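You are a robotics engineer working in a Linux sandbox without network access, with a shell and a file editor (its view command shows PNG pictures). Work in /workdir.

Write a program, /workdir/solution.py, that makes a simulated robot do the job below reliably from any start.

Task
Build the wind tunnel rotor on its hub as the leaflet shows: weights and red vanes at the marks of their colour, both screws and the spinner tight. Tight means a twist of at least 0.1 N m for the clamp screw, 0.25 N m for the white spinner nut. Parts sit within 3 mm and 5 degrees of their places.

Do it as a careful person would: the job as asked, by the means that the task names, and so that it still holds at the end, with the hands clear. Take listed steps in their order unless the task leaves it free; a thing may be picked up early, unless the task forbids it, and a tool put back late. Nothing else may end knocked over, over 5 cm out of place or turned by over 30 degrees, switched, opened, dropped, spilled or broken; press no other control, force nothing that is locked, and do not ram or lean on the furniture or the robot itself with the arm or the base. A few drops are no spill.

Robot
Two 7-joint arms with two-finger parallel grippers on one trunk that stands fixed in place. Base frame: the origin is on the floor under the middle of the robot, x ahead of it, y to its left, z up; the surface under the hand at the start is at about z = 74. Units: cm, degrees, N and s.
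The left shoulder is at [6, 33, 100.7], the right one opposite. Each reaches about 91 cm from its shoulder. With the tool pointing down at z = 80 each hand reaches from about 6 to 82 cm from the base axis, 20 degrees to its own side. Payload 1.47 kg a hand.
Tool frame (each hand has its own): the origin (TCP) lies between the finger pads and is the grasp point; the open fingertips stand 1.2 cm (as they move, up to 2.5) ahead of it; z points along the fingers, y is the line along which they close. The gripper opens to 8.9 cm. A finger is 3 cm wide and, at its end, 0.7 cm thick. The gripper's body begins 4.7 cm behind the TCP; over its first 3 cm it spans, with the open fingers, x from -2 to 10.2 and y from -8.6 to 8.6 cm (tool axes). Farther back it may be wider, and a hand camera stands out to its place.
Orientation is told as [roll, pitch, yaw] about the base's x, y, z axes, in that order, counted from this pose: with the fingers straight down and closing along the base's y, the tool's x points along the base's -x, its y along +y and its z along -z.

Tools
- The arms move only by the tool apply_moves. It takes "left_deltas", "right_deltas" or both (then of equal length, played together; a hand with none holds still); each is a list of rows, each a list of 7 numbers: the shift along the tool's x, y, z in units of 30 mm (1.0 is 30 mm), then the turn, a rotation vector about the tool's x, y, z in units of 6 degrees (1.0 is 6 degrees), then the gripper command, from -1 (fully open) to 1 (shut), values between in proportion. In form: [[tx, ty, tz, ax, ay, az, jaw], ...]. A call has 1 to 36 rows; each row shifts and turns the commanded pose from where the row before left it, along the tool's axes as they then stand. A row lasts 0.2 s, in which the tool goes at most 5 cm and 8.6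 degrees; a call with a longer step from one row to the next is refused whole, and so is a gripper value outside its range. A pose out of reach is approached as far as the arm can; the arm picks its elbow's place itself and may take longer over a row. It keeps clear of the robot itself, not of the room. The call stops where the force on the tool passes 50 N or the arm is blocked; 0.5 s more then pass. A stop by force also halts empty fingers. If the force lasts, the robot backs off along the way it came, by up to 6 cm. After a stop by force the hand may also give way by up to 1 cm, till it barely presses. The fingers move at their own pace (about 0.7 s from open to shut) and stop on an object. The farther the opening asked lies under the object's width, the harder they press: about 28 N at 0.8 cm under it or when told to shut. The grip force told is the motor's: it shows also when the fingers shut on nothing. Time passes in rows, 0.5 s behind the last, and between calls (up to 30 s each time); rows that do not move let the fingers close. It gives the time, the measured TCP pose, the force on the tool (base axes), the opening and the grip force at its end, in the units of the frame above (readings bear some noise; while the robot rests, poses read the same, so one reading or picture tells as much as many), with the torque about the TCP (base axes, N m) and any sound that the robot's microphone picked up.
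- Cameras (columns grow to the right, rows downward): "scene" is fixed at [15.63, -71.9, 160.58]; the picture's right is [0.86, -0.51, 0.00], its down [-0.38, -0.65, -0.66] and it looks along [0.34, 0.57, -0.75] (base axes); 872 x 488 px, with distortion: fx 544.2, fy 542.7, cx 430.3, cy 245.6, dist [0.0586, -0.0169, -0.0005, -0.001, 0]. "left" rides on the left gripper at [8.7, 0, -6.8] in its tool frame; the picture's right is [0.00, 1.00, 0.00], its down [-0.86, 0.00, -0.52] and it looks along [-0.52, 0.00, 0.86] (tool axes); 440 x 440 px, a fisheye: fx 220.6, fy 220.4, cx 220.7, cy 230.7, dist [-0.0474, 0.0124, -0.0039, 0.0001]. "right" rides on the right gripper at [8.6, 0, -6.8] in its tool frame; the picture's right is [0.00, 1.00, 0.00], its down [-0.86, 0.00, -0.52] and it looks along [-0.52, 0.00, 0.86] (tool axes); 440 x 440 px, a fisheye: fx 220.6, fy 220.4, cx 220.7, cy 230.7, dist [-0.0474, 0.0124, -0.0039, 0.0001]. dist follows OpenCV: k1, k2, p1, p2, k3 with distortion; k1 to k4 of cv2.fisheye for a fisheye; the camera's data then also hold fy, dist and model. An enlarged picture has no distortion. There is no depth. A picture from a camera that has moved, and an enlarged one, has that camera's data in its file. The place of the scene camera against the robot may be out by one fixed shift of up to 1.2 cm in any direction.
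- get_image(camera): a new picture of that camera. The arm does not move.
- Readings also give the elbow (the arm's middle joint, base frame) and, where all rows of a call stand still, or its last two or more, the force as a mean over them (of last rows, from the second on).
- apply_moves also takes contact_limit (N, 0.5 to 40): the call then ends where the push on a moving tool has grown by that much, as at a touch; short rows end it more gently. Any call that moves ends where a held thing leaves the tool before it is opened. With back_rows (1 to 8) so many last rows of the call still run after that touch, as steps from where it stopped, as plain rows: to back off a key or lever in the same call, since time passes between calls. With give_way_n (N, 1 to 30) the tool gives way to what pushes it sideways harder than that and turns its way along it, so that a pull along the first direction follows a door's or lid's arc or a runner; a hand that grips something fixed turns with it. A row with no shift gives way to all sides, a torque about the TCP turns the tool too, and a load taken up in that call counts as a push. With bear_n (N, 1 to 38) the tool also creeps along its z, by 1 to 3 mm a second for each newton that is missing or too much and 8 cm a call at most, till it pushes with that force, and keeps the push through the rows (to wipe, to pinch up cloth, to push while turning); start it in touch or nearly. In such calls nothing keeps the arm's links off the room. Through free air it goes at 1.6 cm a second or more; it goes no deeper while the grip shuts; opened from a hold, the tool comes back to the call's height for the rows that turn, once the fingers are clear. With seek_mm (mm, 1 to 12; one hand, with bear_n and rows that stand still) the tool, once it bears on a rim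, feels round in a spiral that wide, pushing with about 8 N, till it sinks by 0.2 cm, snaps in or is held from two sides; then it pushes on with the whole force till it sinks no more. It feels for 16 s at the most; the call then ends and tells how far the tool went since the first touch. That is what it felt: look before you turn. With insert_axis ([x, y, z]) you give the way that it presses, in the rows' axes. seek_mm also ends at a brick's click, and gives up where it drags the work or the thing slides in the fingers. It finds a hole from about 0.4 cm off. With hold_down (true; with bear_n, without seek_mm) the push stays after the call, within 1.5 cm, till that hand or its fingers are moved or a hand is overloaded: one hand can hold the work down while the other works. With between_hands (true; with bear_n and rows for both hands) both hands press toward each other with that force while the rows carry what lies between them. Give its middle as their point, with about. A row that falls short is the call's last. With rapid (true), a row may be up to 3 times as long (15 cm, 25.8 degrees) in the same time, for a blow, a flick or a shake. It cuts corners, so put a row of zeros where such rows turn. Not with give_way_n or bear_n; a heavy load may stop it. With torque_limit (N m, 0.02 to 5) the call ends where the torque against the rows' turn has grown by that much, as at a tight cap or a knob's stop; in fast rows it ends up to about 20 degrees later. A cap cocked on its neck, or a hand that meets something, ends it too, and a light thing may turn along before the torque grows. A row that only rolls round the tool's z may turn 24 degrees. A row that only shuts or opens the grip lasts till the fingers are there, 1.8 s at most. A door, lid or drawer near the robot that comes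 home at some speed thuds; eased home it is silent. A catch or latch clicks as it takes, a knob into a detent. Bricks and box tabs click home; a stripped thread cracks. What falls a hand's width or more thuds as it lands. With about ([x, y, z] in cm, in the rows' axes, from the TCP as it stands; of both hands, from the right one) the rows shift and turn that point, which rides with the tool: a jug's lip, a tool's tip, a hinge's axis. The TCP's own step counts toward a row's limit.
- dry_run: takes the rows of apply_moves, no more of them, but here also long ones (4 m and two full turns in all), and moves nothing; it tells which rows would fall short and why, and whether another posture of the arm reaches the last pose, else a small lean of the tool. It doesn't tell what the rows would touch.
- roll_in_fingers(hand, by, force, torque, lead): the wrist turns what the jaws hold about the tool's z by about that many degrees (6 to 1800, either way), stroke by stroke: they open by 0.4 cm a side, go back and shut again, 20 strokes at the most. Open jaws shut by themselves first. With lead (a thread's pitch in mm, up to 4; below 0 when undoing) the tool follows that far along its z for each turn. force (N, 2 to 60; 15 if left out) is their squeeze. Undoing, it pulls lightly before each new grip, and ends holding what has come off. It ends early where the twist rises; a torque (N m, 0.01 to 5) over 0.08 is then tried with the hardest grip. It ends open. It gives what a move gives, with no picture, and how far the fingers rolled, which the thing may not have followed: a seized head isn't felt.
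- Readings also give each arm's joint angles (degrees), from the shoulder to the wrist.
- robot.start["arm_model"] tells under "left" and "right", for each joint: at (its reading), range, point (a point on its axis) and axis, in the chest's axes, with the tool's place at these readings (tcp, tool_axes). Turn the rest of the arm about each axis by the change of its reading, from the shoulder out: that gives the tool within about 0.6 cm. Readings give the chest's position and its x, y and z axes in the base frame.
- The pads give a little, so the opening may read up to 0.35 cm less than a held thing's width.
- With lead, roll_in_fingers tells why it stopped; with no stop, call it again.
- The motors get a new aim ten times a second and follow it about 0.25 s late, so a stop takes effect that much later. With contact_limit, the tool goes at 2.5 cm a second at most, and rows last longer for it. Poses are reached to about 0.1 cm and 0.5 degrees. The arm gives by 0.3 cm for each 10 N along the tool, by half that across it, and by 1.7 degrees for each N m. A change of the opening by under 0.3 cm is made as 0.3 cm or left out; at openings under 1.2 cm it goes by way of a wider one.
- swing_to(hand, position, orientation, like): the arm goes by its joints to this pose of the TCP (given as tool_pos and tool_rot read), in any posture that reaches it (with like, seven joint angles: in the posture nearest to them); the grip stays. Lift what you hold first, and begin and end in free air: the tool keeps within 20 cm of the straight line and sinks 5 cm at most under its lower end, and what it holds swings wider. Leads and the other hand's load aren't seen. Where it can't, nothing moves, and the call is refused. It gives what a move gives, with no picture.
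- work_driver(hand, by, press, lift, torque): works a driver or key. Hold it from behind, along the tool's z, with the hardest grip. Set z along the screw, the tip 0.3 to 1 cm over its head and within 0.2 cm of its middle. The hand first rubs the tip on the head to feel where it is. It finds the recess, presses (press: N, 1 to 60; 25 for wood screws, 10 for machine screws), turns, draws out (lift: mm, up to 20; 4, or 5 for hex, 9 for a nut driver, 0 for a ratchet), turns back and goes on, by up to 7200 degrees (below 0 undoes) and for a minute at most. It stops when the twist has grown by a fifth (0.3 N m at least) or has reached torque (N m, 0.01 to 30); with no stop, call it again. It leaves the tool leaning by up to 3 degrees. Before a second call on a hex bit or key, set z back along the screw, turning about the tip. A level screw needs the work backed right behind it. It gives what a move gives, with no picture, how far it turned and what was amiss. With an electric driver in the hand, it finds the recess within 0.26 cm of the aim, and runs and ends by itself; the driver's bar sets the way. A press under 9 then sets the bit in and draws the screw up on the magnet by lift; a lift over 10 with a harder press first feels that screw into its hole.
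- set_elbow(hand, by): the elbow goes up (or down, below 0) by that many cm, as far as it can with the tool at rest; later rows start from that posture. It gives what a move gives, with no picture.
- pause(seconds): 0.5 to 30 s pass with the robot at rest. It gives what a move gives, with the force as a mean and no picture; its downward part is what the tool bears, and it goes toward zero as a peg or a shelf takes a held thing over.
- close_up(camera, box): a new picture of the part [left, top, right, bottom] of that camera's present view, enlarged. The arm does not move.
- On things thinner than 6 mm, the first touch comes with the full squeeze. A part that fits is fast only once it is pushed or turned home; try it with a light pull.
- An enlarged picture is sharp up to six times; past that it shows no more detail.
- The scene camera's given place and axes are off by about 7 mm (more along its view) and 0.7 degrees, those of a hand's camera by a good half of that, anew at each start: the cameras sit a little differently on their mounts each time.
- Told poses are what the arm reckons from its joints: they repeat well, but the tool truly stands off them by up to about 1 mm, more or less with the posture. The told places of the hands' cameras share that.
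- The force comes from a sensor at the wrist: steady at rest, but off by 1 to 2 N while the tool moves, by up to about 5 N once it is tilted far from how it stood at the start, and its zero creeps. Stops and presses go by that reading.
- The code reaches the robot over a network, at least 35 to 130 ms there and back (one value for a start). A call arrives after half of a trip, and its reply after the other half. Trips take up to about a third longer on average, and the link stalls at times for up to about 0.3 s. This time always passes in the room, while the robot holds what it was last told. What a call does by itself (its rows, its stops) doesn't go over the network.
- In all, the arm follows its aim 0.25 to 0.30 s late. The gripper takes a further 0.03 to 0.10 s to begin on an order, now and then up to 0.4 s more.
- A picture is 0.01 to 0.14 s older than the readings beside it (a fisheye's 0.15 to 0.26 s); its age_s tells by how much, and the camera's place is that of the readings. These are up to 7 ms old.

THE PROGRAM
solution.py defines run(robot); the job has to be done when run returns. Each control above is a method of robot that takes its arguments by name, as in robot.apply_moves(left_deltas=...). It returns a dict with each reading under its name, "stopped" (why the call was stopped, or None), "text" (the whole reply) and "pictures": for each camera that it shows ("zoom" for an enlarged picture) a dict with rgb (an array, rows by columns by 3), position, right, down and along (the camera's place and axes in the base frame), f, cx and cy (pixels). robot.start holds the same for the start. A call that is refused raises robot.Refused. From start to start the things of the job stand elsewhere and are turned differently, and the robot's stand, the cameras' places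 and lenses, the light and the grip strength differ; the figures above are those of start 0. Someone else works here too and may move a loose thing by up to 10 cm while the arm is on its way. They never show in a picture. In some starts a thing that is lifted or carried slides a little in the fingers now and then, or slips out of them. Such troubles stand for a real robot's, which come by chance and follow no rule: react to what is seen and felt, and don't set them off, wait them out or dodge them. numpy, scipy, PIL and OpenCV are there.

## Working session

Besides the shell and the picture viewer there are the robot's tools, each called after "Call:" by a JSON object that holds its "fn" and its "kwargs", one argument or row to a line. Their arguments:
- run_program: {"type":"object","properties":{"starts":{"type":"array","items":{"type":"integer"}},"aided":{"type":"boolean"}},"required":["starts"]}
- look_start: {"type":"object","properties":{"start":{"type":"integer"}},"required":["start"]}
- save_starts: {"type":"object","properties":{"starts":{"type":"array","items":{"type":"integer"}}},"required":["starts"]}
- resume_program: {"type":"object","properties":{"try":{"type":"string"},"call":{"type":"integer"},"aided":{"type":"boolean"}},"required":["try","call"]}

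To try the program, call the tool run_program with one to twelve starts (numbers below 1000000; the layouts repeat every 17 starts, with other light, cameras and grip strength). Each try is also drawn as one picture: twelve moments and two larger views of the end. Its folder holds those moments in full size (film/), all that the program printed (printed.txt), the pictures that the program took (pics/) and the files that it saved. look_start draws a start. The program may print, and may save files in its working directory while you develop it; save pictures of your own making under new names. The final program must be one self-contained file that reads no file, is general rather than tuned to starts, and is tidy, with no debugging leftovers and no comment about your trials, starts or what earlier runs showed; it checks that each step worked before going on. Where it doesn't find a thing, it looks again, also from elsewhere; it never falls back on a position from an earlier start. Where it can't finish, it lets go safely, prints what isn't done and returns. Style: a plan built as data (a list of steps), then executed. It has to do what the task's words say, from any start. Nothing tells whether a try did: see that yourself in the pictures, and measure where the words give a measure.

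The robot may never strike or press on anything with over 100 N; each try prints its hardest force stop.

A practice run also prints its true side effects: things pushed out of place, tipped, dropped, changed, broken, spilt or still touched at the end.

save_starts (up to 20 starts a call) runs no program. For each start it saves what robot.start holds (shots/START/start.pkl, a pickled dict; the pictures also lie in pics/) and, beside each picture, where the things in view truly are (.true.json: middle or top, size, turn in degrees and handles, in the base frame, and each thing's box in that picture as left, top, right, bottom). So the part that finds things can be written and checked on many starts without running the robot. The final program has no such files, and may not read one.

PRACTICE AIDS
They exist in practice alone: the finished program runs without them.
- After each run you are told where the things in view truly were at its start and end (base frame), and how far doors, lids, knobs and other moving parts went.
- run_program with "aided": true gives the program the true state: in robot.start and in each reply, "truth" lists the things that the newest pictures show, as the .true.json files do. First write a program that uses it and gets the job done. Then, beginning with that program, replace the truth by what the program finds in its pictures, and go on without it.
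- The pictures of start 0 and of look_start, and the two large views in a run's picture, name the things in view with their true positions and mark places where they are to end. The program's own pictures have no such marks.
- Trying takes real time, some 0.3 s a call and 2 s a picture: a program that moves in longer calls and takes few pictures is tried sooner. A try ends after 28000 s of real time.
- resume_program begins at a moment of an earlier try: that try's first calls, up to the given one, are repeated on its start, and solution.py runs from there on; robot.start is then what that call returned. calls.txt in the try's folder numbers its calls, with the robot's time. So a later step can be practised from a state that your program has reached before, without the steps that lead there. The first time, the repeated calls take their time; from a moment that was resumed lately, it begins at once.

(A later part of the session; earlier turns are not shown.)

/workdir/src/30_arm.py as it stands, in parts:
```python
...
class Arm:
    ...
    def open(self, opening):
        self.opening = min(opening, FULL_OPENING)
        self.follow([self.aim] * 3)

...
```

Call:
{"fn": "run_program", "kwargs": {
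  "starts": [9,4]
}}

```text
start 9: the program ran to its end; ended at 1659 s after 647 calls; force stops 1, the hardest at 50 N; side effects: none; picture: runs/020_start9/film.png
truly, at the start (base frame, cm): brass balance weight middle [38.3, 26.3, 75.4], turned -175.0 degrees; brass balance weight middle [43.3, 10.6, 76.0], turned -76.0 degrees; blue balance weight middle [42.3, 14.7, 76.0], turned -76.0 degrees; blue balance weight middle [30.7, 6.4, 75.4], turned 83.0 degrees; steel dowel pin middle [31.5, 17.3, 76.2], turned -55.0 degrees; steel dowel pin middle [46.4, 15.7, 76.8], turned -76.0 degrees; black rotor vane middle [38.5, -25.3, 75.1], turned -19.0 degrees; black rotor vane middle [62.6, -39.3, 76.6], turned -80.0 degrees; red gauge vane middle [41.9, -43.0, 76.6], turned -80.0 degrees; black rotor vane middle [54.3, -40.7, 76.6], turned -80.0 degrees; black rotor vane middle [61.3, -22.5, 74.9], turned 128.0 degrees; black rotor vane middle [46.1, -42.2, 76.6], turned -80.0 degrees; red gauge vane middle [58.5, -40.0, 76.6], turned -80.0 degrees; black rotor vane middle [37.8, -43.7, 76.6], turned -80.0 degrees; rotor clamp disc middle [61.6, 7.4, 75.0], turned -81.0 degrees; yellow power ring middle [53.4, 28.4, 74.9], turned -108.0 degrees
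truly, at the end (base frame, cm): brass balance weight middle [52.2, -13.6, 80.4], turned 48.0 degrees; blue balance weight middle [46.5, -9.1, 80.4], turned 65.0 degrees; steel dowel pin middle [45.8, -11.7, 81.2], turned 158.0 degrees; steel dowel pin middle [53.0, -10.9, 81.2], turned -108.0 degrees; black rotor vane middle [44.0, -1.7, 80.6], turned 119.0 degrees; black rotor vane middle [54.8, -21.1, 80.5], turned -61.0 degrees; red gauge vane middle [39.7, -16.7, 80.5], turned -151.0 degrees; black rotor vane middle [46.3, -22.0, 80.5], turned -106.0 degrees; black rotor vane middle [52.5, -0.7, 80.5], turned 74.0 degrees; black rotor vane middle [38.7, -8.3, 80.5], turned 164.0 degrees; red gauge vane middle [59.1, -5.9, 80.6], turned 29.0 degrees; black rotor vane middle [60.1, -14.4, 80.5], turned -16.0 degrees; rotor clamp disc middle [49.4, -11.4, 83.0], turned -84.0 degrees; yellow power ring middle [49.3, -11.4, 85.0], turned -43.0 degrees; green radio ring middle [49.4, -11.4, 86.5], turned -35.0 degrees; clamp screw middle [49.8, -14.9, 82.1], turned 146.0 degrees
fit black vane 3: the black vane slipped out of the right hand
fit yellow ring 1: the yellow ring slipped out of the left hand
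left []
real 1718 cpu 74

start 4: the program ran to its end; ended at 1815 s after 705 calls; force stops 0; side effects: none; picture: runs/020_start4/film.png
truly, at the start (base frame, cm): brass balance weight middle [42.4, 31.1, 75.4], turned -169.0 degrees; brass balance weight middle [39.8, 15.7, 76.0], turned -107.0 degrees; blue balance weight middle [33.4, 21.8, 75.4], turned 57.0 degrees; blue balance weight middle [31.9, 15.1, 75.4], turned -33.0 degrees; steel dowel pin middle [41.3, 37.6, 76.2], turned 6.0 degrees; steel dowel pin middle [33.2, 26.9, 76.2], turned 14.0 degrees; black rotor vane middle [44.7, -38.8, 76.6], turned -99.0 degrees; black rotor vane middle [67.2, -22.4, 75.1], turned -97.0 degrees; red gauge vane middle [36.4, -37.5, 76.6], turned -99.0 degrees; black rotor vane middle [50.7, -23.8, 75.1], turned 138.0 degrees; black rotor vane middle [61.3, -41.4, 76.6], turned -99.0 degrees; black rotor vane middle [40.5, -38.1, 76.6], turned -99.0 degrees; red gauge vane middle [53.0, -40.1, 76.6], turned -99.0 degrees; black rotor vane middle [34.6, -19.8, 75.1], turned 80.0 degrees; rotor clamp disc middle [63.7, 2.5, 75.0], turned 179.0 degrees; yellow power ring middle [50.7, 46.8, 74.9], turned 88.0 degrees
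truly, at the end (base frame, cm): brass balance weight middle [52.1, -12.3, 80.4], turned 48.0 degrees; brass balance weight middle [47.0, -12.1, 80.4], turned -9.0 degrees; blue balance weight middle [47.1, -7.0, 80.4], turned -87.0 degrees; blue balance weight middle [52.2, -7.1, 80.4], turned 53.0 degrees; steel dowel pin middle [46.0, -9.5, 81.2], turned -51.0 degrees; steel dowel pin middle [53.2, -9.7, 81.2], turned -37.0 degrees; black rotor vane middle [45.0, -19.7, 80.5], turned -114.0 degrees; black rotor vane middle [45.6, 0.7, 80.6], turned 111.0 degrees; red gauge vane middle [39.2, -13.6, 80.6], turned -159.0 degrees; black rotor vane middle [54.1, 0.5, 80.6], turned 66.0 degrees; black rotor vane middle [53.5, -20.0, 80.5], turned -69.0 degrees; black rotor vane middle [39.4, -5.1, 80.5], turned 156.0 degrees; red gauge vane middle [59.9, -5.6, 80.6], turned 21.0 degrees; black rotor vane middle [59.7, -14.1, 80.5], turned -24.0 degrees; rotor clamp disc middle [49.6, -9.6, 83.0], turned -92.0 degrees; yellow power ring middle [49.6, -9.7, 85.0], turned 25.0 degrees
fit yellow ring 1: the fingers met something on their way to the yellow ring
left []
real 1739 cpu 75
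```

View /workdir/runs/020_start9/film.png

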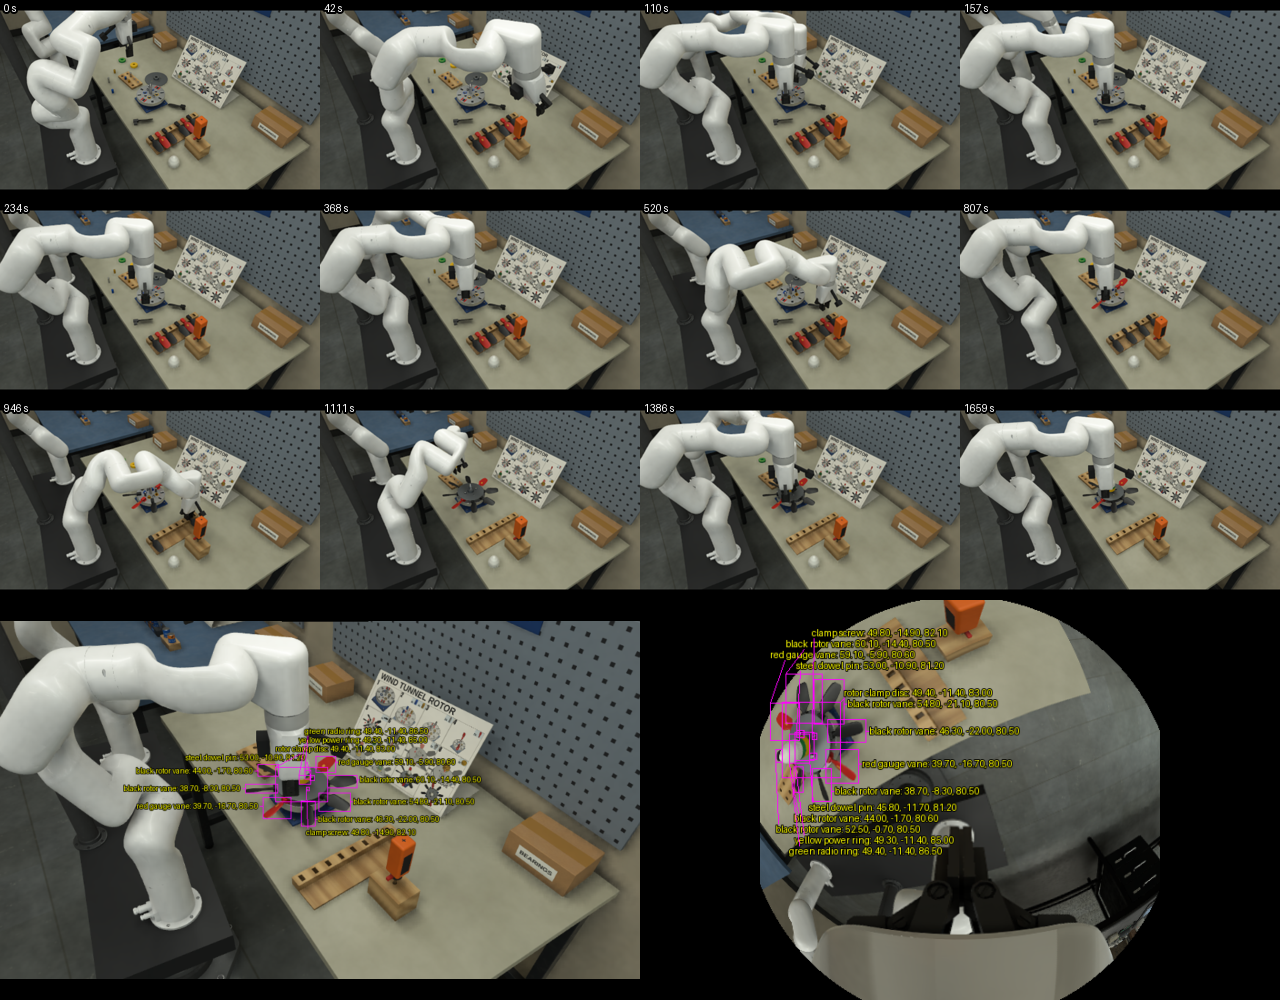

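```bash
cd /workdir; cp -r src src_020; grep "^\[" runs/020_start9/log.txt | cut -c1-170 | sed 's/np.float64//g' | awk '{$2="";$4=""; print}' | head -150
```

```text
[28  r50  hub 0.02
[43  r72  calibrated right [ 49.42 -11.36 80.66] 28.90 0.98 [-0.09 0.56 -0.32] 5
[60  r96  calibrated left [ 49.4 -11.37 80.68] 28.70 0.99 [ 0.03 -0.29 0.03] 5
[125  r188  stock stand:0.34 drive:1.00 leafl:0.80 clamp:0.90 rack:0.68 tray:0.66 yello:0.80 green:1.00 red v:0.92 red v:0.83 black:0.87 black:0.85 black:0.81 bla
[125  r188  STEP fit blue weight 1
[125  r188  route blue weight [42.35 14.65 76. ] [('left', 1.4, 2.2)]
[128  r204  sight blue weight [-0.04 0.06] 0.24 0.72
[129  r206  reach -0.01 [-0.1 -0.04 0.01]
[130  r206  sight blue weight [0.06 0.05] 0.47 0.75
[131  r208  width 1.40 1.40
[134  r215  load [ 0.01 0.04 -0. ] 0.00 0.92
[137  r219  insert blue weight 1.33 [-0.1 0.9 0.5] [0.02 0.05]
[139  r224  insert blue weight -0.04 [-0.2 0. 0.5] [-0. 0.08]
[145  r236  height blue weight -0.06
[146  r237  STEP fit blue weight 2
[146  r238  route blue weight [30.75 6.45 75.4 ] [('right', 1.4, (2.3))]
[150  r251  sight blue weight [ 0.03 -0.01] 0.46 0.97
[151  r253  reach -0.06 [ 0.07 -0.03 0.06]
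[152  r254  sight blue weight [0.04 0.05] 0.57 1.00
[153  r255  width 1.40 1.40
[156  r263  load [-0.05 0.05 0. ] 0.00 0.91
[160  r269  insert blue weight -0.11 [-0.1 0.4 0.7] [ 0.08 -0.01]
[164  r275  height blue weight -0.09
[165  r276  STEP fit brass weight 1
[165  r277  route brass weight [43.36 10.59 76. ] [('left', 1.4, 2.2)]
[168  r288  sight brass weight [-0.01 0.05] 0.19 0.91
[169  r290  reach 0.04 [ 0.02 -0.01 -0.04]
[170  r291  sight brass weight [0.05 0.04] 0.11 0.89
[171  r293  width 1.40 1.40
[174  r301  load [-0.11 0.08 -0. ] 0.00 0.71
[177  r305  insert brass weight 1.34 [0.2 0.9 0.3] [0.01 0.09]
[179  r310  insert brass weight -0.07 [0. 0.5 0.7] [0.02 0.09]
[183  r317  height brass weight -0.08
[184  r318  STEP fit brass weight 2
[184  r319  route brass weight [38.25 26.31 75.4 ] [('right', 1.4, (2.5))]
[188  r331  sight brass weight [-0.01 0.02] 0.67 0.79
[189  r334  reach -0.01 [-0.01 0.01 0.01]
[190  r335  sight brass weight [-0.06 0.08] 1.59 0.91
[191  r336  width 1.40 1.40
[195  r348  load [-0.11 0.08 -0. ] 0.00 0.76
[198  r353  insert brass weight -0.10 [0.8 0.9 0.9] [0.07 0.06]
[202  r361  height brass weight -0.08
[203  r363  STEP fit dowel pin 1
[203  r363  route dowel pin [46.45 15.58 76.8 ] [('right', 1.2, 1.7)]
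[205  r367  sight dowel pin [-0.04 0.13] 0.14 0.85
[206  r370  reach -0.04 [-0.01 0.01 0.04]
[207  r371  sight dowel pin [0.12 0.04] 0.22 0.87
[208  r372  width 1.19 1.20
[211  r382  load [ 0.03 0.02 -0. ] 0.00 1.00
[213  r385  insert dowel pin 1.17 [ 0.3 1.3 -1.3] [0.01 0.07]
[217  r394  pushed 0.03
[221  r401  height dowel pin -0.07
[222  r403  STEP fit dowel pin 2
[222  r403  route dowel pin [31.55 17.36 76.2 ] [('right', 1.2, 1.7)]
[225  r411  sight dowel pin [-0.02 -0.05] 0.13 0.89
[226  r414  reach 0.05 [-0.09 -0.06 -0.05]
[227  r414  sight dowel pin [-0.12 0.06] 0.07 0.99
[228  r416  width 1.19 1.20
[232  r429  load [ 0.03 0.04 -0. ] 0.00 0.98
[235  r434  insert dowel pin 1.34 [-0.2 0.1 0.8] [0.03 0.04]
[238  r441  pushed 0.66
[242  r448  height dowel pin 0.60
[247  r458  pressed -0.06
[248  r460  STEP fit red vane 1
[248  r461  route red vane [ 58.57 -39.98 76.55] [('right', 1.8, 4.0)]
[251  r469  sight red vane [-0.11 -0.09] 0.16 0.87
[252  r472  reach -0.05 [ 0.01 -0. 0.05]
[253  r473  sight red vane [-0.01 0.02] 0.08 0.76
[254  r475  width 1.78 1.80
[257  r485  load [-0.06 0.05 -0. ] 0.00 0.81
[262  r493  insert red vane -0.08 [0.1 0.3 0.9] [ 0.02 -0.02]
[266  r502  height red vane -0.07
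[267  r503  STEP fit red vane 2
[267  r503  route red vane [ 42.03 -42.96 76.55] [('right', 1.8, (5.4))]
[269  r508  sight red vane [-0.02 -0.09] 0.20 0.86
[270  r511  reach 0.08 [-0.06 0.06 -0.08]
[271  r512  sight red vane [-0.01 -0.01] 0.15 0.82
[272  r513  width 1.78 1.80
[275  r523  load [ 0.13 0.06 -0. ] 0.00 0.87
[277  r527  insert red vane 0.01 [-0.1 0.9 0.2] [ 0. -0.07]
[281  r536  height red vane -0.08
[282  r537  STEP fit black vane 1
[291  r554  examined black vane [ 61.44 -22.38 74.88] [-0.12 -0.15 0.03] 14.20 0.78
[302  r581  examined clamp disc [61.62 7.41 75.05] [0.04 0.05 0.19] 0.61 0.79
[302  r582  route clamp disc [61.67 7.46 75.24] [('left', 3.8, 0.9)]
[304  r587  sight clamp disc [ 0.01 -0.03] 0.07 0.94
[305  r590  reach 0.02 [-0.03 -0.04 -0.02]
[306  r591  sight clamp disc [ 0. -0.01] 0.21 0.90
[307  r593  width 3.81 3.80
[312  r606  route black vane [ 61.32 -22.53 74.91] [('right', 1.8, 2.6)]
[316  r616  sight black vane [0.01 0.1 ] 0.02 0.90
[317  r618  reach 0.02 [-0.03 -0.03 -0.02]
[318  r619  sight black vane [-0.02 -0. ] 0.05 0.88
[319  r620  width 1.78 1.80
[322  r628  load [0.02 0.05 0. ] 0.00 0.90
[324  r632  insert black vane 0.03 [0.3 0.7 0. ] [ 0.05 -0. ]
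[328  r639  height black vane -0.06
[329  r641  STEP fit black vane 2
[339  r660  examined black vane [ 38.63 -25.3 75.19] [-0.04 -0.03 0. ] 75.52 0.85
[339  r661  route black vane [ 38.59 -25.34 75.19] [('left', 1.8, 1.1), ('right', 1.8, 1.9)]
[342  r672  sight black vane [-0.06 0. ] 0.10 0.58
[343  r674  reach 0.01 [-0. 0.07 -0.01]
[344  r675  sight black vane [-0.02 0.02] 0.07 0.71
[345  r677  width 1.78 1.80
[351  r697  handover [ 0.12 -0.02 0.09] [ 1.25 -0.2 0.17] 0.82
[352  r701  reach 0.08 [-0.03 0.02 -0.08]
[353  r703  width 1.78 1.80
[359  r725  load [ 0.04 0.07 -0. ] 0.00 0.74
[361  r728  insert black vane 1.64 [-0.5 -0.1 -0.2] [0.01 0.04]
[363  r732  insert black vane 0.19 [-0.2 0.8 0.9] [-0.02 -0.01]
[369  r746  height black vane -0.11
[370  r748  STEP fit black vane 3
[370  r748  route black vane [ 46.2 -42.25 76.55] [('right', 1.8, (3.6))]
[373  r757  sight black vane [-0.11 0.01] 0.13 0.82
[374  r760  reach 0.01 [ 0.03 -0.02 -0.01]
[375  r760  sight black vane [ 0.02 -0.01] 0.06 0.78
[376  r762  width 1.78 1.80
[377  r764  TROUBLE fit black vane 3 the black vane slipped out of the right hand
[377  r764  STEP fit black vane 3
[386  r780  examined black vane [ 46.07 -42.27 75.77] [0. 0.02 0.78] 0.00 0.71
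[386  r780  route black vane [ 46.07 -42.25 76.55] [('right', 1.8, 5.1)]
[388  r784  sight black vane [ 0.05 -0.1 ] 0.12 0.86
[389  r786  reach 0.00 [-0.02 0.01 -0. ]
[390  r787  sight black vane [ 0. -0.01] 0.15 0.91
[391  r789  width 1.78 1.80
[394  r798  load [ 0.08 0.04 -0. ] 0.00 0.41
[398  r811  load2 [ 0.15 0.04 -0.1 ] 0.42 0.58 1
[402  r817  insert black vane 0.03 [-0.4 0.3 0.7] [0.01 0. ]
[406  r825  height black vane -0.06
[407  r826  STEP fit black vane 4
[407  r826  route black vane [ 54.48 -40.78 76.55] [('right', 1.8, 3.6)]
[409  r830  sight black vane [-0.08 0.01] 0.23 0.80
[410  r832  reach 0.00 [-0.02 0.02 -0. ]
[411  r833  sight black vane [-0.03 -0.01] 0.12 0.78
[412  r835  width 1.78 1.80
[415  r842  load [-0.02 0.06 0. ] 0.00 0.82
[417  r845  insert black vane 1.47 [-0.4 0.4 0.4] [-0.01 0.05]
[419  r850  insert black vane -0.09 [-0.3 0. 0.7] [-0.04 0.03]
[423  r857  height black vane -0.05
[424  r859  STEP fit black vane 5
[424  r859  route black vane [ 62.75 -39.25 76.55] [('right', 1.8, 3.7)]
[426  r862  sight black vane [-0.18 -0.03] 0.46 0.77
[427  r865  reach -0.04 [-0.06 -0.04 0.04]
[428  r866  sight black vane [-0.05 -0.01] 0.09 0.78
[429  r867  width 1.78 1.80
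[432  r875  load [ 0.05 0.06 -0. ] 0.00 0.85
[434  r877  insert black vane 1.51 [-0.6 0.1 0.3] [ 0.05 -0.03]
[436  r883  insert black vane -0.08 [-0.2 0.3 0.6] [-0.06 -0.01]
[440  r891  height black vane -0.08
[441  r893  STEP fit black vane 6
```

```bash
cd /workdir; cat > lg.sh <<'EOF'
#!/bin/bash
# lg.sh RUN from to [all]
python3 - "$@" <<'PY'
import sys,re
run,a,b=sys.argv[1],int(sys.argv[2]),int(sys.argv[3]); al=len(sys.argv)>4
for l in open(f'/workdir/runs/{run}/log.txt'):
    m=re.match(r'\[(\d+) \d+s r\d+ (p\d+)\]|   #(\d+)',l)
    n=int(m.group(1) or m.group(3)) if m else n
    if not a<=n<=b: continue
    if l[0]=='[':
        s=(f'{n} {m.group(2)}'+l[m.end():] if m else l).replace('np.float64','')
        if not al and re.search(r' (reach -?0\.[01]|width)',s): continue
        print(re.sub(' +',' ',s.strip())[:200])
    elif al: print(re.sub(' +',' ',re.sub(r'q\[.*?\]|T\[.*?\]|apply |[{}\',]','',l.rstrip()) if sys.argv[4]=='a' else l.rstrip())[:260])
PY
EOF
chmod +x lg.sh; ./lg.sh 020_start9 457 700; grep -n "force\|block" runs/020_start9/log.txt | cut -c1-330 | head
```

```text
458 p99 height black vane -0.05
459 p99 STEP fit clamp disc 1
470 p102 examined clamp disc [59.96 14.97 75.23] [ 0.12 -0.03 0.01] 0.59 0.78
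470 p102 route clamp disc [60.08 14.94 75.24] [('left', 3.8, 2.3)]
472 p103 sight clamp disc [ 0.04 -0.06] 0.17 0.95
474 p104 sight clamp disc [-0.02 0.01] 0.21 0.95
479 p105 load [ 0.07 0.05 -0. ] 0.41 0.76
481 p105 insert clamp disc 4.81 [-0.1 -0.5 -2.1] [ 0. -0.01]
484 p105 insert clamp disc -0.17 [-1.5 -2.5 -1.3] [0.01 0.13]
488 p105 height clamp disc -0.07
489 p105 STEP fit screw 1
489 p105 route screw [48.39 7.49 75.9 ] [('right', 1.08, 2.6)]
492 p106 sight screw [-0.04 -0.02] 0.17 0.92
494 p107 sight screw [-0.04 0.1 ] 0.02 0.98
498 p108 load [-0.18 0.06 -0. ] 0.00 1.00
500 p108 insert screw 0.52 [0.2 0.2 0.5] [ 0.04 -0.01]
502 p108 insert screw -0.17 [ 1.5 -0.1 0.6] [-0.12 0.19]
505 p109 sight screw [-0.07 -0.07] 0.15 1.00
505 p109 STEP fit screw 2
505 p109 route screw [47.39 11.57 75.9 ] [('right', 1.08, 2.6)]
507 p110 sight screw [0.02 0.04] 0.10 0.97
509 p111 sight screw [-0.1 0.08] 0.09 1.00
513 p112 load [-0.12 0.06 0. ] 0.00 0.98
515 p112 insert screw -0.10 [ 1.2 1. -2.1] [-0.09 0.05]
518 p113 sight screw [-0. 0.] 0.04 1.00
518 p113 STEP tighten screw 1
527 p116 examined driver [ 55.7 -54.1 85.7] [-0.11 0.32 0. ] 0.00 0.40
527 p116 route driver [ 55.59 -53.78 85.7 ] [('right', 4.2, 0.5)]
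529 p117 sight driver [0.06 0.18] 1.47 0.47
531 p118 sight driver [ 0.01 -0.04] 2.31 0.69
535 p119 load [0.04 0.01 0. ] 0.00 0.87
537 p119 bit 0.04
539 p120 aim [-0.03 0.02] [-0.04 0.01] 0.97
542 p120 driven -0.06
543 p120 STEP tighten screw 2
545 p121 load [-0.05 -0.05 0. ] 0.00 0.81
547 p121 bit -0.04
549 p122 aim [-0.1 -0.12] [ 0.05 -0.08] 0.61
551 p122 driven 0.00
552 p122 STEP put the driver back
553 p122 route driver [ 49.76 -14.91 97.76] [('right', 4.2, 0.2)]
555 p123 load [ 0.04 0.02 -0. ] 0.00 0.55
560 p123 insert driver 6.42 [ 0.4 0.2 -2.4] [-0.03 0.13]
562 p123 insert driver -0.00 [ 0.1 0. -2.1] [-0.11 0.38]
564 p123 STEP fit yellow ring 1
564 p123 route yellow ring [53.45 28.32 74.9 ] [('left', 5.35, 1.9)]
568 p124 sight yellow ring [0.04 0.08] 0.34 0.99
570 p125 sight yellow ring [-0.03 0.01] 1.07 0.56
573 p125 TROUBLE fit yellow ring 1 the yellow ring slipped out of the left hand
573 p125 STEP fit yellow ring 1
582 p128 examined yellow ring [53.52 28.41 74.91] [-0.07 -0.23 0.09] 1.86 0.79
582 p128 route yellow ring [53.45 28.18 75. ] [('left', 5.35, 5.0)]
584 p129 sight yellow ring [0.06 0.07] 0.55 1.00
586 p130 sight yellow ring [-0.03 -0. ] 0.27 0.99
591 p131 load [0.03 0.03 0. ] 0.00 1.00
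593 p131 insert yellow ring 2.60 [-0.5 0.1 -0.4] [0.03 0.03]
596 p131 insert yellow ring 0.01 [ 0.1 -0.5 1. ] [-0.06 -0.04]
600 p131 height yellow ring -0.12
601 p131 STEP fit green ring 1
601 p131 route green ring [47.9 38.61 74.65] [('left', 5.35, 2.8)]
603 p132 sight green ring [0.01 0.03] 0.17 1.00
605 p133 sight green ring [-0.03 0.01] 0.49 0.80
609 p134 load [-0.02 0.03 0. ] 0.00 1.00
611 p134 insert green ring -0.05 [-0.2 0.1 1. ] [0.02 0.01]
615 p134 height green ring -0.09
616 p134 STEP start the spinner on its thread
616 p134 route spinner [ 41.91 -55.64 76.8 ] [('right', 5.35, (0.5))]
620 p135 sight spinner [-0.09 0.06] 1.03 0.95
622 p136 sight spinner [0.06 0.04] 0.68 0.83
627 p137 load [ 0.34 0. -0. ] 0.00 0.44
631 p138 load2 [-0.02 0.05 0.71] 0.76 0.54 1
635 p138 insert spinner -0.11 [0.7 0. 0.7] [ 0.08 -0.01]
637 p138 STEP tighten the spinner
645 p138 height spinner -0.14
107:   #137 apply l 10 {'contact_limit': 4.0} p[52.05, -8.36, 84.85] r[0.1, 0.0, 28.8] F[-0.1, 0.9, 0.5] T[-0.05, -0.06, 0.0] w1.4 g27.6 q[34, 36, 10, 87, -7, 58, -105] stopped in row 5 (left hand): the force on the tool changed by as much as was asked; the commanded pose now lies on the row's line, as far along as the tool got 
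110:   #139 apply l 4 {'contact_limit': 4.0} p[52.03, -8.33, 83.48] r[-0.4, 0.0, 28.2] F[-0.2, 0.0, 0.5] T[0.0, -0.05, 0.0] w1.4 g28.0 q[34, 37, 11, 88, -8, 55, -105] stopped in row 4 (left hand): the force on the tool changed by as much as was asked; the commanded pose now lies on the row's line, as far along as the tool got le
117:   #145 apply l 13 {'contact_limit': 4.0} p[51.69, -8.61, 84.29] r[0.2, 0.0, -121.0] F[0.0, 0.5, 0.3] T[-0.08, -0.01, 0.0] w0.0 g21.9 q[58, 37, -21, 88, 15, 57, 93] stopped in row 12 (left hand): the force on the tool changed by as much as was asked; the commanded pose now lies on the row's line, as far along as the tool got
137:   #160 apply r 10 {'contact_limit': 4.0} p[46.24, -9.05, 83.39] r[0.1, 0.2, -16.0] F[-0.1, 0.4, 0.7] T[-0.04, -0.04, 0.02] w1.4 g27.9 q[26, 11, 5, 127, -1, 42, -133] stopped in row 10 (right hand): the force on the tool changed by as much as was asked; the commanded pose now lies on the row's line, as far along as the tool 
142:   #164 apply r 13 {'contact_limit': 4.0} p[46.62, -9.15, 84.24] r[0.0, 0.2, -31.2] F[-0.1, 0.4, 0.7] T[-0.07, -0.01, 0.02] w0.0 g22.5 q[26, 10, 5, 126, -1, 43, -118] stopped in row 11 (right hand): the force on the tool changed by as much as was asked; the commanded pose now lies on the row's line, as far along as the tool 
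160:   #177 apply l 10 {'contact_limit': 4.0} p[46.75, -14.4, 84.86] r[-0.2, 0.1, 28.4] F[0.2, 0.9, 0.3] T[-0.05, -0.03, 0.0] w1.4 g27.6 q[38, 38, 15, 85, -11, 58, -96] stopped in row 5 (left hand): the force on the tool changed by as much as was asked; the commanded pose now lies on the row's line, as far along as the tool got 
163:   #179 apply l 4 {'contact_limit': 4.0} p[46.76, -14.4, 83.45] r[-0.5, -0.1, 28.4] F[0.0, 0.5, 0.7] T[-0.04, 0.02, 0.0] w1.4 g27.7 q[38, 38, 15, 86, -11, 56, -96] stopped in row 4 (left hand): the force on the tool changed by as much as was asked; the commanded pose now lies on the row's line, as far along as the tool got l
168:   #183 apply l 13 {'contact_limit': 4.0} p[47.14, -14.22, 84.27] r[0.0, 0.0, 43.6] F[-0.2, 0.3, 0.3] T[-0.05, -0.03, 0.0] w0.0 g22.3 q[39, 38, 14, 85, -10, 58, -82] stopped in row 12 (left hand): the force on the tool changed by as much as was asked; the commanded pose now lies on the row's line, as far along as the tool go
188:   #198 apply r 10 {'contact_limit': 4.0} p[52.56, -13.71, 83.4] r[0.3, -0.2, -16.1] F[0.8, 0.9, 0.9] T[-0.01, 0.01, 0.02] w1.4 g27.7 q[-46, 66, 87, 114, -69, 78, -99] stopped in row 10 (right hand): the force on the tool changed by as much as was asked; the commanded pose now lies on the row's line, as far along as the tool
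193:   #202 apply r 13 {'contact_limit': 4.0} p[52.2, -13.57, 84.25] r[0.0, 0.2, -31.1] F[0.0, 0.3, 0.4] T[-0.03, 0.01, 0.03] w0.0 g22.3 q[-46, 61, 86, 114, -65, 75, -85] stopped in row 11 (right hand): the force on the tool changed by as much as was asked; the commanded pose now lies on the row's line, as far along as the tool 
```

```bash
cd /workdir; sed -i "s/print(re.sub(' +',' ',re.sub(r'q/l=re.sub(r'stopped in row (\\\\d+) \\\\(\\\\w+ hand\\\\): the force on the tool changed.*?as the tool got.*?(\\\\||\$)',r'touch@\\\\1 ',l); print(re.sub(' +',' ',re.sub(r'q/" lg.sh; grep -n "stopped in" runs/020_start9/log.txt | grep -v "changed by as much" | cut -c1-420; ./lg.sh 020_start9 240 248 a;  ./lg.sh 020_start9 551 564 f; ./lg.sh 020_start9 623 647 a; python3 - <<'EOF'
import re
for r in ('020_start9','020_start4'):
    prev={}
    out=[]
    for l in open(f'/workdir/runs/{r}/log.txt'):
        m=re.match(r'   #(\d+) \w+ (\w) .* q\[(.*?)\]',l)
        if m:
            q=eval(m.group(3))
            if abs(q[2]-prev.get(m.group(2),0))>30: out.append((int(m.group(1)),m.group(2),q[2]))
            prev[m.group(2)]=q[2]
    print(out)
EOF
```

```text
109:   #138 apply l 3 {'bear_n': 8, 'seek_mm': 3.5, 'insert_axis': [0.0, -0.0017453283658983088, 0.9999984769132876]} p[52.01, -8.32, 83.48] r[-0.4, 0.1, 28.2] F[0.0, 0.3, 0.8] T[-0.03, -0.01, 0.0] w1.4 g28.2 q[34, 37, 11, 88, -8, 55, -105] stopped in row 3 (left hand): it sank and bears again, or is held from two sides; the commanded pose is now the measured one left joints allow a turn about the tool's z of: [90.0,
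162:   #178 apply l 3 {'bear_n': 8, 'seek_mm': 3.5, 'insert_axis': [-0.0017453283658983086, 0.003490646098658944, 0.9999923845803571]} p[46.74, -14.39, 83.45] r[-0.4, -0.1, 28.4] F[0.1, 0.7, 0.7] T[-0.02, 0.01, 0.0] w1.4 g27.8 q[38, 38, 15, 86, -11, 56, -96] stopped in row 3 (left hand): it sank and bears again, or is held from two sides; the commanded pose is now the measured one left joints allow a turn about the t
390:   #362 apply r 3 {'bear_n': 8, 'seek_mm': 3.5, 'insert_axis': [0.0, 0.0, 1.0]} p[46.07, -5.5, 83.69] r[0.6, -0.2, -61.3] F[0.5, 1.7, 0.1] T[-0.02, 0.01, 0.04] w1.78 g28.5 q[-4, 17, 40, 124, -16, 44, -72] stopped in row 3 (right hand): it sank and bears again, or is held from two sides; the commanded pose is now the measured one right joints allow a turn about the tool's z of: [260.0, -130.0] | the right tool wen
411:   #377 apply r 9 {'contact_limit': 25} p[45.33, -38.02, 82.23] r[0.0, 0.1, 99.9] F[-0.4, 0.2, 0.1] T[-0.02, -0.03, 0.03] w0.0 g22.5 q[-30, 1, 22, 143, 0, 36, 73] stopped in row 7 (right hand): the held thing left the tool; the commanded pose is now the measured one right joints allow a turn about the tool's z of: [100.0, -240.0] | stopped in row 7 (right hand): the held thing left the tool; the commanded pose is
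462:   #418 apply r 3 {'bear_n': 8, 'seek_mm': 3.5, 'insert_axis': [-0.0034906514152237313, -0.0017453177327606355, 0.9999923845803571]} p[47.5, -17.9, 83.41] r[0.1, 0.2, 74.0] F[-0.7, 0.4, 1.3] T[-0.01, -0.04, 0.02] w1.78 g28.5 q[-20, 9, 40, 133, -9, 41, 132] stopped in row 3 (right hand): it sank and bears again, or is held from two sides; the commanded pose is now the measured one right joints allow a turn about t
486:   #435 apply r 3 {'bear_n': 8, 'seek_mm': 3.5, 'insert_axis': [-0.003490651415223732, 0.001745317732760636, 0.9999923845803573]} p[52.64, -17.27, 83.42] r[-0.1, 0.0, 119.5] F[-0.3, 0.3, 1.5] T[-0.05, 0.02, 0.03] w1.78 g28.4 q[-9, 17, 28, 122, -11, 44, 87] stopped in row 3 (right hand): it sank and bears again, or is held from two sides; the commanded pose is now the measured one right joints allow a turn about t
571:   #501 apply r 3 {'bear_n': 8, 'seek_mm': 3.5, 'insert_axis': [-0.0017453283658983088, -0.001745325707611866, 0.9999969538288951]} p[48.96, -7.46, 85.24] r[0.0, 0.1, 88.8] F[2.0, -0.4, -0.1] T[-0.03, -0.02, 0.03] w1.05 g27.7 q[-10, 19, 44, 119, -18, 48, 134] stopped in row 3 (right hand): the force on the tool passed its limit at 50 N (the readings are from after the stop); the commanded pose is now the measured
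647:   #561 apply r 3 {'bear_n': 8, 'seek_mm': 3.5, 'insert_axis': [0.0052359638314195805, 0.0, 0.9999862922474269]} p[55.55, -53.87, 93.29] r[-0.4, 0.7, -79.8] F[0.0, 0.1, -2.2] T[0.02, 0.05, 0.03] w4.2 g24.7 q[-43, 16, 22, 103, -6, 62, -119] stopped in row 3 (right hand): it sank and bears again, or is held from two sides; the commanded pose is now the measured one right joints allow a turn about the tool's z of: [
664:   #573 apply l 36 {} p[53.52, 28.41, 88.69] r[0.1, -0.1, -56.9] F[-0.3, -0.1, 0.1] T[0.02, -0.04, 0.0] w0.0 g22.3 q[-22, 8, 29, 123, -5, 50, 132] stopped in row 4 (left hand): the held thing left the tool; the commanded pose is now the measured one left joints allow a turn about the tool's z of: [340.0, -40.0] | stops so far: 1, the hardest at 50 N | stopped in row 4 (left hand): the held thing left the tool; th
 #240 r 6 p[45.97 -11.69 92.92] r[0.0 -0.1 -30.7] F[0.2 0.3 0.2] w1.75 g0.0 right joints allow a turn about the tools z of: [290.0 -100.0]
 #241 r 8 p[45.83 -11.74 88.43] r[-0.1 0.1 -16.2] F[0.0 0.7 0.3] w0.0 g22.8 right joints allow a turn about the tools z of: [300.0 -80.0]
 #242 r 13 contact_limit: 4.0 p[45.78 -11.75 86.53] r[-0.2 0.1 -16.1] F[-0.4 0.2 0.9] w0.0 g22.6 touch@9 touch@9
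242 p56 height dowel pin 0.60
 #243 r 8 give_way_n: 1.5 p[45.92 -11.61 86.52] r[-0.8 0.8 -16.2] F[-1.5 -0.5 18.1] w0.0 g22.2 right joints allow a turn about the tools z of: [300.0 -80.0]
 #244 r 8 give_way_n: 1.5 p[45.92 -11.6 86.25] r[-2.6 1.6 -16.2] F[-0.6 0.6 28.8] w0.0 g22.2 right joints allow a turn about the tools z of: [300.0 -80.0]
 #245 r 6 give_way_n: 1.5 p[45.84 -11.66 85.84] r[-3.8 2.1 -16.2] F[0.9 1.6 30.0] w0.0 g21.9 right joints allow a turn about the tools z of: [300.0 -80.0]
 #246 r 1 contact_limit: 1 p[45.86 -11.68 85.87] r[-3.8 2.1 -16.2] F[-0.8 -0.3 2.5] w0.0 g23.1 touch@1 touch@1
 #247 r 6 contact_limit: 4.0 p[45.86 -11.69 85.87] r[-3.9 2.1 -16.2] F[-0.1 0.1 0.8] w0.0 g22.7 touch@3 touch@3
247 p56 pressed -0.06
 #248 r 5 p[46.29 -11.27 93.31] r[-3.8 2.1 -16.2] F[0.2 0.6 0.4] w0.0 g22.7 right joints allow a turn about the tools z of: [300.0 -80.0]
248 p56 STEP fit red vane 1
248 p56 route red vane [ 58.57 -39.98 76.55] [('right', 1.8, 4.0)]
 #551 work_ r 0 {'hand': 'right', 'by': 3600, 'press': 10, 'lift': 4, 'torque': 0.3} p[49.69, -14.85, 101.28] r[-0.9, -0.7, 75.1] F[0.0, 0.1, -5.3] T[-0.03, -0.05, 0.06] w4.2 g25.0 q[-30, -3, 52, 112, 2, 69, 126] the twist has grown heard: click | stops so far
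551 p122 driven 0.00
 #552 apply r 7 {'contact_limit': 25} p[49.73, -14.86, 103.81] r[-0.9, -0.8, 75.0] F[0.4, 0.1, -3.1] T[-0.02, 0.06, 0.04] w4.2 g24.6 q[-30, -3, 51, 108, 3, 73, 125] right joints allow a turn about the tool's z of: [50.0, -300.0] | stops so far: 1, the hardest 
552 p122 STEP put the driver back
 #553 apply r 5 {'contact_limit': 25} p[49.7, -14.88, 105.35] r[-0.9, -0.7, 75.0] F[0.0, 0.3, -3.1] T[-0.04, 0.0, 0.03] w4.2 g24.6 q[-30, -4, 51, 105, 3, 76, 125] right joints allow a turn about the tool's z of: [50.0, -300.0] | stops so far: 1, the hardest at
553 p122 route driver [ 49.76 -14.91 97.76] [('right', 4.2, 0.2)]
 #554 apply r 32 {} p[55.86, -54.13, 101.85] r[-0.2, -0.1, -79.8] F[0.3, 0.5, -2.9] T[-0.09, 0.05, 0.03] w4.2 g24.6 q[-44, 14, 24, 93, -6, 75, -119] right joints allow a turn about the tool's z of: [300.0, -60.0] | stops so far: 1, the hardest at 50 N
555 p123 load [ 0.04 0.02 -0. ] 0.00 0.55
 #556 apply r 2 {} p[55.54, -54.29, 100.12] r[0.3, 0.1, -79.8] F[0.4, 0.0, -3.5] T[-0.02, 0.08, 0.03] w4.2 g24.4 q[-44, 13, 24, 96, -5, 72, -120] right joints allow a turn about the tool's z of: [300.0, -60.0] | stops so far: 1, the hardest at 50 N
 #557 apply r 2 {} p[55.53, -54.31, 100.18] r[0.3, 0.0, -79.8] F[0.4, 0.2, -3.0] T[-0.04, 0.07, 0.03] w4.2 g25.1 q[-44, 13, 24, 96, -5, 72, -120] right joints allow a turn about the tool's z of: [300.0, -60.0] | stops so far: 1, the hardest at 50 N
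 #558 apply r 2 {} p[55.73, -54.28, 100.22] r[-0.1, 0.3, -79.8] F[0.1, 0.1, -3.1] T[-0.03, 0.02, 0.03] w4.2 g24.7 q[-44, 14, 24, 95, -6, 73, -120] right joints allow a turn about the tool's z of: [300.0, -60.0] | stops so far: 1, the hardest at 50 N
 #559 apply r 2 {} p[55.64, -54.15, 100.19] r[0.0, -0.4, -79.8] F[0.5, 0.3, -3.1] T[-0.05, 0.07, 0.03] w4.2 g25.3 q[-44, 13, 24, 96, -6, 72, -119] right joints allow a turn about the tool's z of: [300.0, -60.0] | stops so far: 1, the hardest at 50 N
 #560 apply r 27 {'contact_limit': 4.0} p[55.62, -54.12, 99.71] r[0.0, -0.3, -79.8] F[0.4, 0.2, -2.4] T[-0.04, 0.04, 0.04] w4.2 g24.7 q[-44, 13, 24, 97, -6, 71, -119] touch@5 stops so far: 1, the hardest at 50 N | touch@5
560 p123 insert driver 6.42 [ 0.4 0.2 -2.4] [-0.03 0.13]
 #561 apply r 3 {'bear_n': 8, 'seek_mm': 3.5, 'insert_axis': [0.0052359638314195805, 0.0, 0.9999862922474269]} p[55.55, -53.87, 93.29] r[-0.4, 0.7, -79.8] F[0.0, 0.1, -2.2] T[0.02, 0.05, 0.03] w4.2 g24.7 q[-43, 16, 22, 103, -6, 62, -119] stopped in row 3 (righ
 #562 apply r 4 {'contact_limit': 4.0} p[55.54, -53.87, 93.29] r[-0.4, 0.7, -79.8] F[0.1, 0.0, -2.1] T[-0.01, 0.04, 0.03] w4.2 g24.9 q[-43, 16, 22, 103, -6, 62, -119] touch@4 stops so far: 1, the hardest at 50 N | touch@4
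562 p123 insert driver -0.00 [ 0.1 0. -2.1] [-0.11 0.38]
 #563 apply r 3 {} p[55.54, -53.86, 93.28] r[-0.4, 0.7, -79.8] F[0.2, 0.0, 0.3] T[0.0, 0.04, 0.03] w4.76 g0.0 q[-43, 16, 22, 103, -6, 62, -119] right joints allow a turn about the tool's z of: [300.0, -60.0] | stops so far: 1, the hardest at 50 N
 #564 apply r 6 {} p[55.64, -53.94, 100.82] r[-0.4, 0.7, -79.8] F[0.2, 0.0, -0.2] T[0.0, 0.04, 0.03] w4.76 g0.1 q[-43, 14, 22, 94, -5, 74, -120] right joints allow a turn about the tool's z of: [300.0, -60.0] | stops so far: 1, the hardest at 50 N
564 p123 STEP fit yellow ring 1
564 p123 route yellow ring [53.45 28.32 74.9 ] [('left', 5.35, 1.9)]
 #623 r 3 p[41.87 -55.63 76.53] r[0.0 0.2 17.8] F[0.4 -0.6 0.3] w5.32 g27.8 right joints allow a turn about the tools z of: [50.0 -350.0] | stops so far: 1 the hardest at 50 N
623 p136 width 5.32 5.35
 #624 r 5 contact_limit: 25 p[41.84 -55.61 78.01] r[0.0 0.2 17.8] F[0.3 0.1 -0.8] w5.32 g28.1 right joints allow a turn about the tools z of: [40.0 -350.0] | stops so far: 1 the hardest at 50 N
 #625 r 36 p[46.49 -28.83 95.92] r[0.9 -0.9 -154.6] F[0.7 -0.6 -0.5] w5.32 g28.5 right joints allow a turn about the tools z of: [240.0 -150.0] | stops so far: 1 the hardest at 50 N
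 #626 r 22 p[49.48 -11.37 92.98] r[-0.2 -0.2 -31.0] F[0.4 0.5 -0.3] w5.32 g28.5 right joints allow a turn about the tools z of: [290.0 -50.0] | stops so far: 1 the hardest at 50 N
627 p137 load [ 0.34 0. -0. ] 0.00 0.44
 #628 l 22 p[47.48 0.53 99.56] r[26.5 37.8 128.7] F[-0.7 0.7 0.3] w8.89 g0.0 left joints allow a turn about the tools z of: [100.0 -240.0] | stops so far: 1 the hardest at 50 N
 #629 l 1 p[47.47 0.53 99.55] r[26.5 37.8 128.7] F[-0.7 0.9 0.3] w8.89 g0.1 left joints allow a turn about the tools z of: [100.0 -240.0] | stops so far: 1 the hardest at 50 N
 #631 l 22 p[33.0 45.0 113.99] r[-0.1 0.0 -159.9] F[-0.5 -0.3 0.2] w8.89 g0.1 left joints allow a turn about the tools z of: [260.0 -260.0] | stops so far: 1 the hardest at 50 N
631 p138 load2 [-0.02 0.05 0.71] 0.76 0.54 1
 #632 r 2 p[49.4 -11.42 92.17] r[-0.2 -0.7 -31.1] F[0.4 0.1 0.2] w5.32 g27.8 right joints allow a turn about the tools z of: [290.0 -50.0] | stops so far: 1 the hardest at 50 N
 #633 r 2 p[49.42 -11.41 92.18] r[-0.2 -0.7 -31.1] F[0.4 0.1 0.3] w5.32 g27.7 right joints allow a turn about the tools z of: [290.0 -50.0] | stops so far: 1 the hardest at 50 N
 #634 r 2 p[49.34 -11.35 92.15] r[0.3 -0.6 -31.6] F[0.3 0.0 -0.3] w5.32 g28.3 right joints allow a turn about the tools z of: [290.0 -50.0] | stops so far: 1 the hardest at 50 N
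 #635 r 6 contact_limit: 4.0 p[49.42 -11.38 91.29] r[0.3 -0.6 -31.6] F[0.7 0.0 0.7] w5.32 g27.8 touch@6 stops so far: 1 the hardest at 50 N | touch@6
635 p138 insert spinner -0.11 [0.7 0. 0.7] [ 0.08 -0.01]
 #636 roll_ r 0 hand: right by: 540 lead: 1.5 torque: 0.4 p[49.42 -11.37 91.11] r[-0.1 0.7 148.1] F[0.6 0.2 0.2] w6.65 g0.1 stops so far: 1 the hardest at 50 N | fingers rolled: 540.0 | strokes: 4
 #637 r 6 p[49.3 -11.36 98.62] r[-0.1 0.7 148.1] F[0.5 0.0 0.0] w6.65 g0.0 right joints allow a turn about the tools z of: [110.0 -230.0] | stops so far: 1 the hardest at 50 N
637 p138 STEP tighten the spinner
 #638 r 33 p[49.35 -11.42 97.76] r[0.4 0.2 -30.8] F[0.7 0.4 0.0] w6.65 g0.0 right joints allow a turn about the tools z of: [290.0 -50.0] | stops so far: 1 the hardest at 50 N
 #639 r 2 p[49.38 -11.39 97.8] r[-0.1 0.1 -30.8] F[0.1 -0.1 0.2] w6.65 g0.1 right joints allow a turn about the tools z of: [290.0 -50.0] | stops so far: 1 the hardest at 50 N
 #640 r 17 contact_limit: 4.0 p[49.37 -11.34 90.38] r[-0.1 -0.1 -31.0] F[0.5 0.3 0.3] w6.65 g0.0 right joints allow a turn about the tools z of: [300.0 -50.0] | stops so far: 1 the hardest at 50 N
 #641 roll_ r 0 hand: right by: 1800 lead: 1.5 torque: 0.4 p[49.32 -11.46 89.85] r[0.3 0.1 48.5] F[0.4 0.2 -0.3] w6.65 g0.0 stops so far: 1 the hardest at 50 N | fingers rolled: 1180.0 | strokes: 7
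 #642 roll_ r 0 hand: right by: 1800 lead: 1.5 torque: 0.4 p[49.42 -11.35 89.69] r[-0.2 -0.5 158.1] F[0.1 0.1 0.1] w6.68 g0.0 the twist at the wrist rose to the torque asked for stops so far: 1 the hardest at 50 N | fingers rolled: 489.0 | strokes: 5 | stopped
 #643 r 6 p[49.45 -11.37 97.27] r[-0.2 -0.5 158.1] F[0.1 0.3 0.0] w6.68 g0.0 right joints allow a turn about the tools z of: [120.0 -220.0] | stops so far: 1 the hardest at 50 N
 #644 r 26 p[49.45 -11.41 97.86] r[-0.1 0.0 -31.2] F[0.6 0.7 -0.2] w0.0 g21.1 right joints allow a turn about the tools z of: [290.0 -50.0] | stops so far: 1 the hardest at 50 N
 #645 r 13 contact_limit: 4.0 p[49.48 -11.35 95.19] r[-0.2 0.1 -31.2] F[0.6 0.2 0.6] w0.0 g22.3 touch@12 stops so far: 1 the hardest at 50 N | touch@12
645 p138 height spinner -0.14
 #646 r 5 p[49.46 -11.38 102.65] r[-0.1 0.0 -31.2] F[0.1 0.1 -0.2] w0.0 g21.8 right joints allow a turn about the tools z of: [290.0 -50.0] | stops so far: 1 the hardest at 50 N
 #647 r 27 p[33.0 -45.0 114.05] r[0.1 0.1 160.1] F[0.2 0.3 -0.3] w0.0 g21.3 right joints allow a turn about the tools z of: [260.0 -260.0] | stops so far: 1 the hardest at 50 N
[(3, 'l', 0), (6, 'r', 0), (10, 'l', 40), (13, 'l', -5), (14, 'r', 50), (17, 'r', 12), (44, 'r', 20), (46, 'l', 31), (88, 'l', -24), (90, 'r', 41), (93, 'r', 73), (108, 'r', -6), (142, 'l', -20), (148, 'l', 0), (187, 'r', 43), (193, 'r', 98), (223, 'r', 43), (230, 'r', 100), (249, 'r', 35), (268, 'r', 107), (279, 'r', 110), (289, 'r', 75), (292, 'r', 142), (293, 'r', 0), (300, 'l', -9), (337, 'r', 0), (341, 'l', 40), (349, 'r', 50), (356, 'l', -1), (357, 'r', 36), (366, 'r', 11), (393, 'r', 50), (460, 'r', 15), (477, 'l', 19), (490, 'l', -4), (491, 'r', 46), (567, 'l', 27), (617, 'l', 13)]
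[(3, 'l', 0), (4, 'r', -49), (6, 'r', 0), (10, 'l', 41), (13, 'l', -5), (14, 'r', 53), (17, 'r', 11), (29, 'r', 27), (44, 'r', 21), (46, 'l', 31), (88, 'l', -25), (90, 'r', 43), (93, 'r', 76), (108, 'r', -6), (126, 'r', 121), (132, 'r', 44), (147, 'r', 87), (159, 'r', 143), (160, 'r', 0), (161, 'l', 65), (163, 'l', 106), (200, 'l', -2), (201, 'r', 35), (239, 'l', 10), (269, 'l', -30), (272, 'l', 10), (307, 'r', 13), (311, 'l', 27), (360, 'r', -32), (361, 'r', 0), (376, 'r', -22), (383, 'r', 12), (401, 'r', -34), (402, 'r', 0), (409, 'l', 38), (413, 'l', 6), (414, 'r', 33), (486, 'r', 33), (493, 'l', -18), (504, 'r', 13), (512, 'l', -14), (521, 'l', 24), (533, 'l', 1), (534, 'r', 52), (547, 'r', -3), (548, 'l', 76), (563, 'l', 2), (705, 'l', 2)]
```

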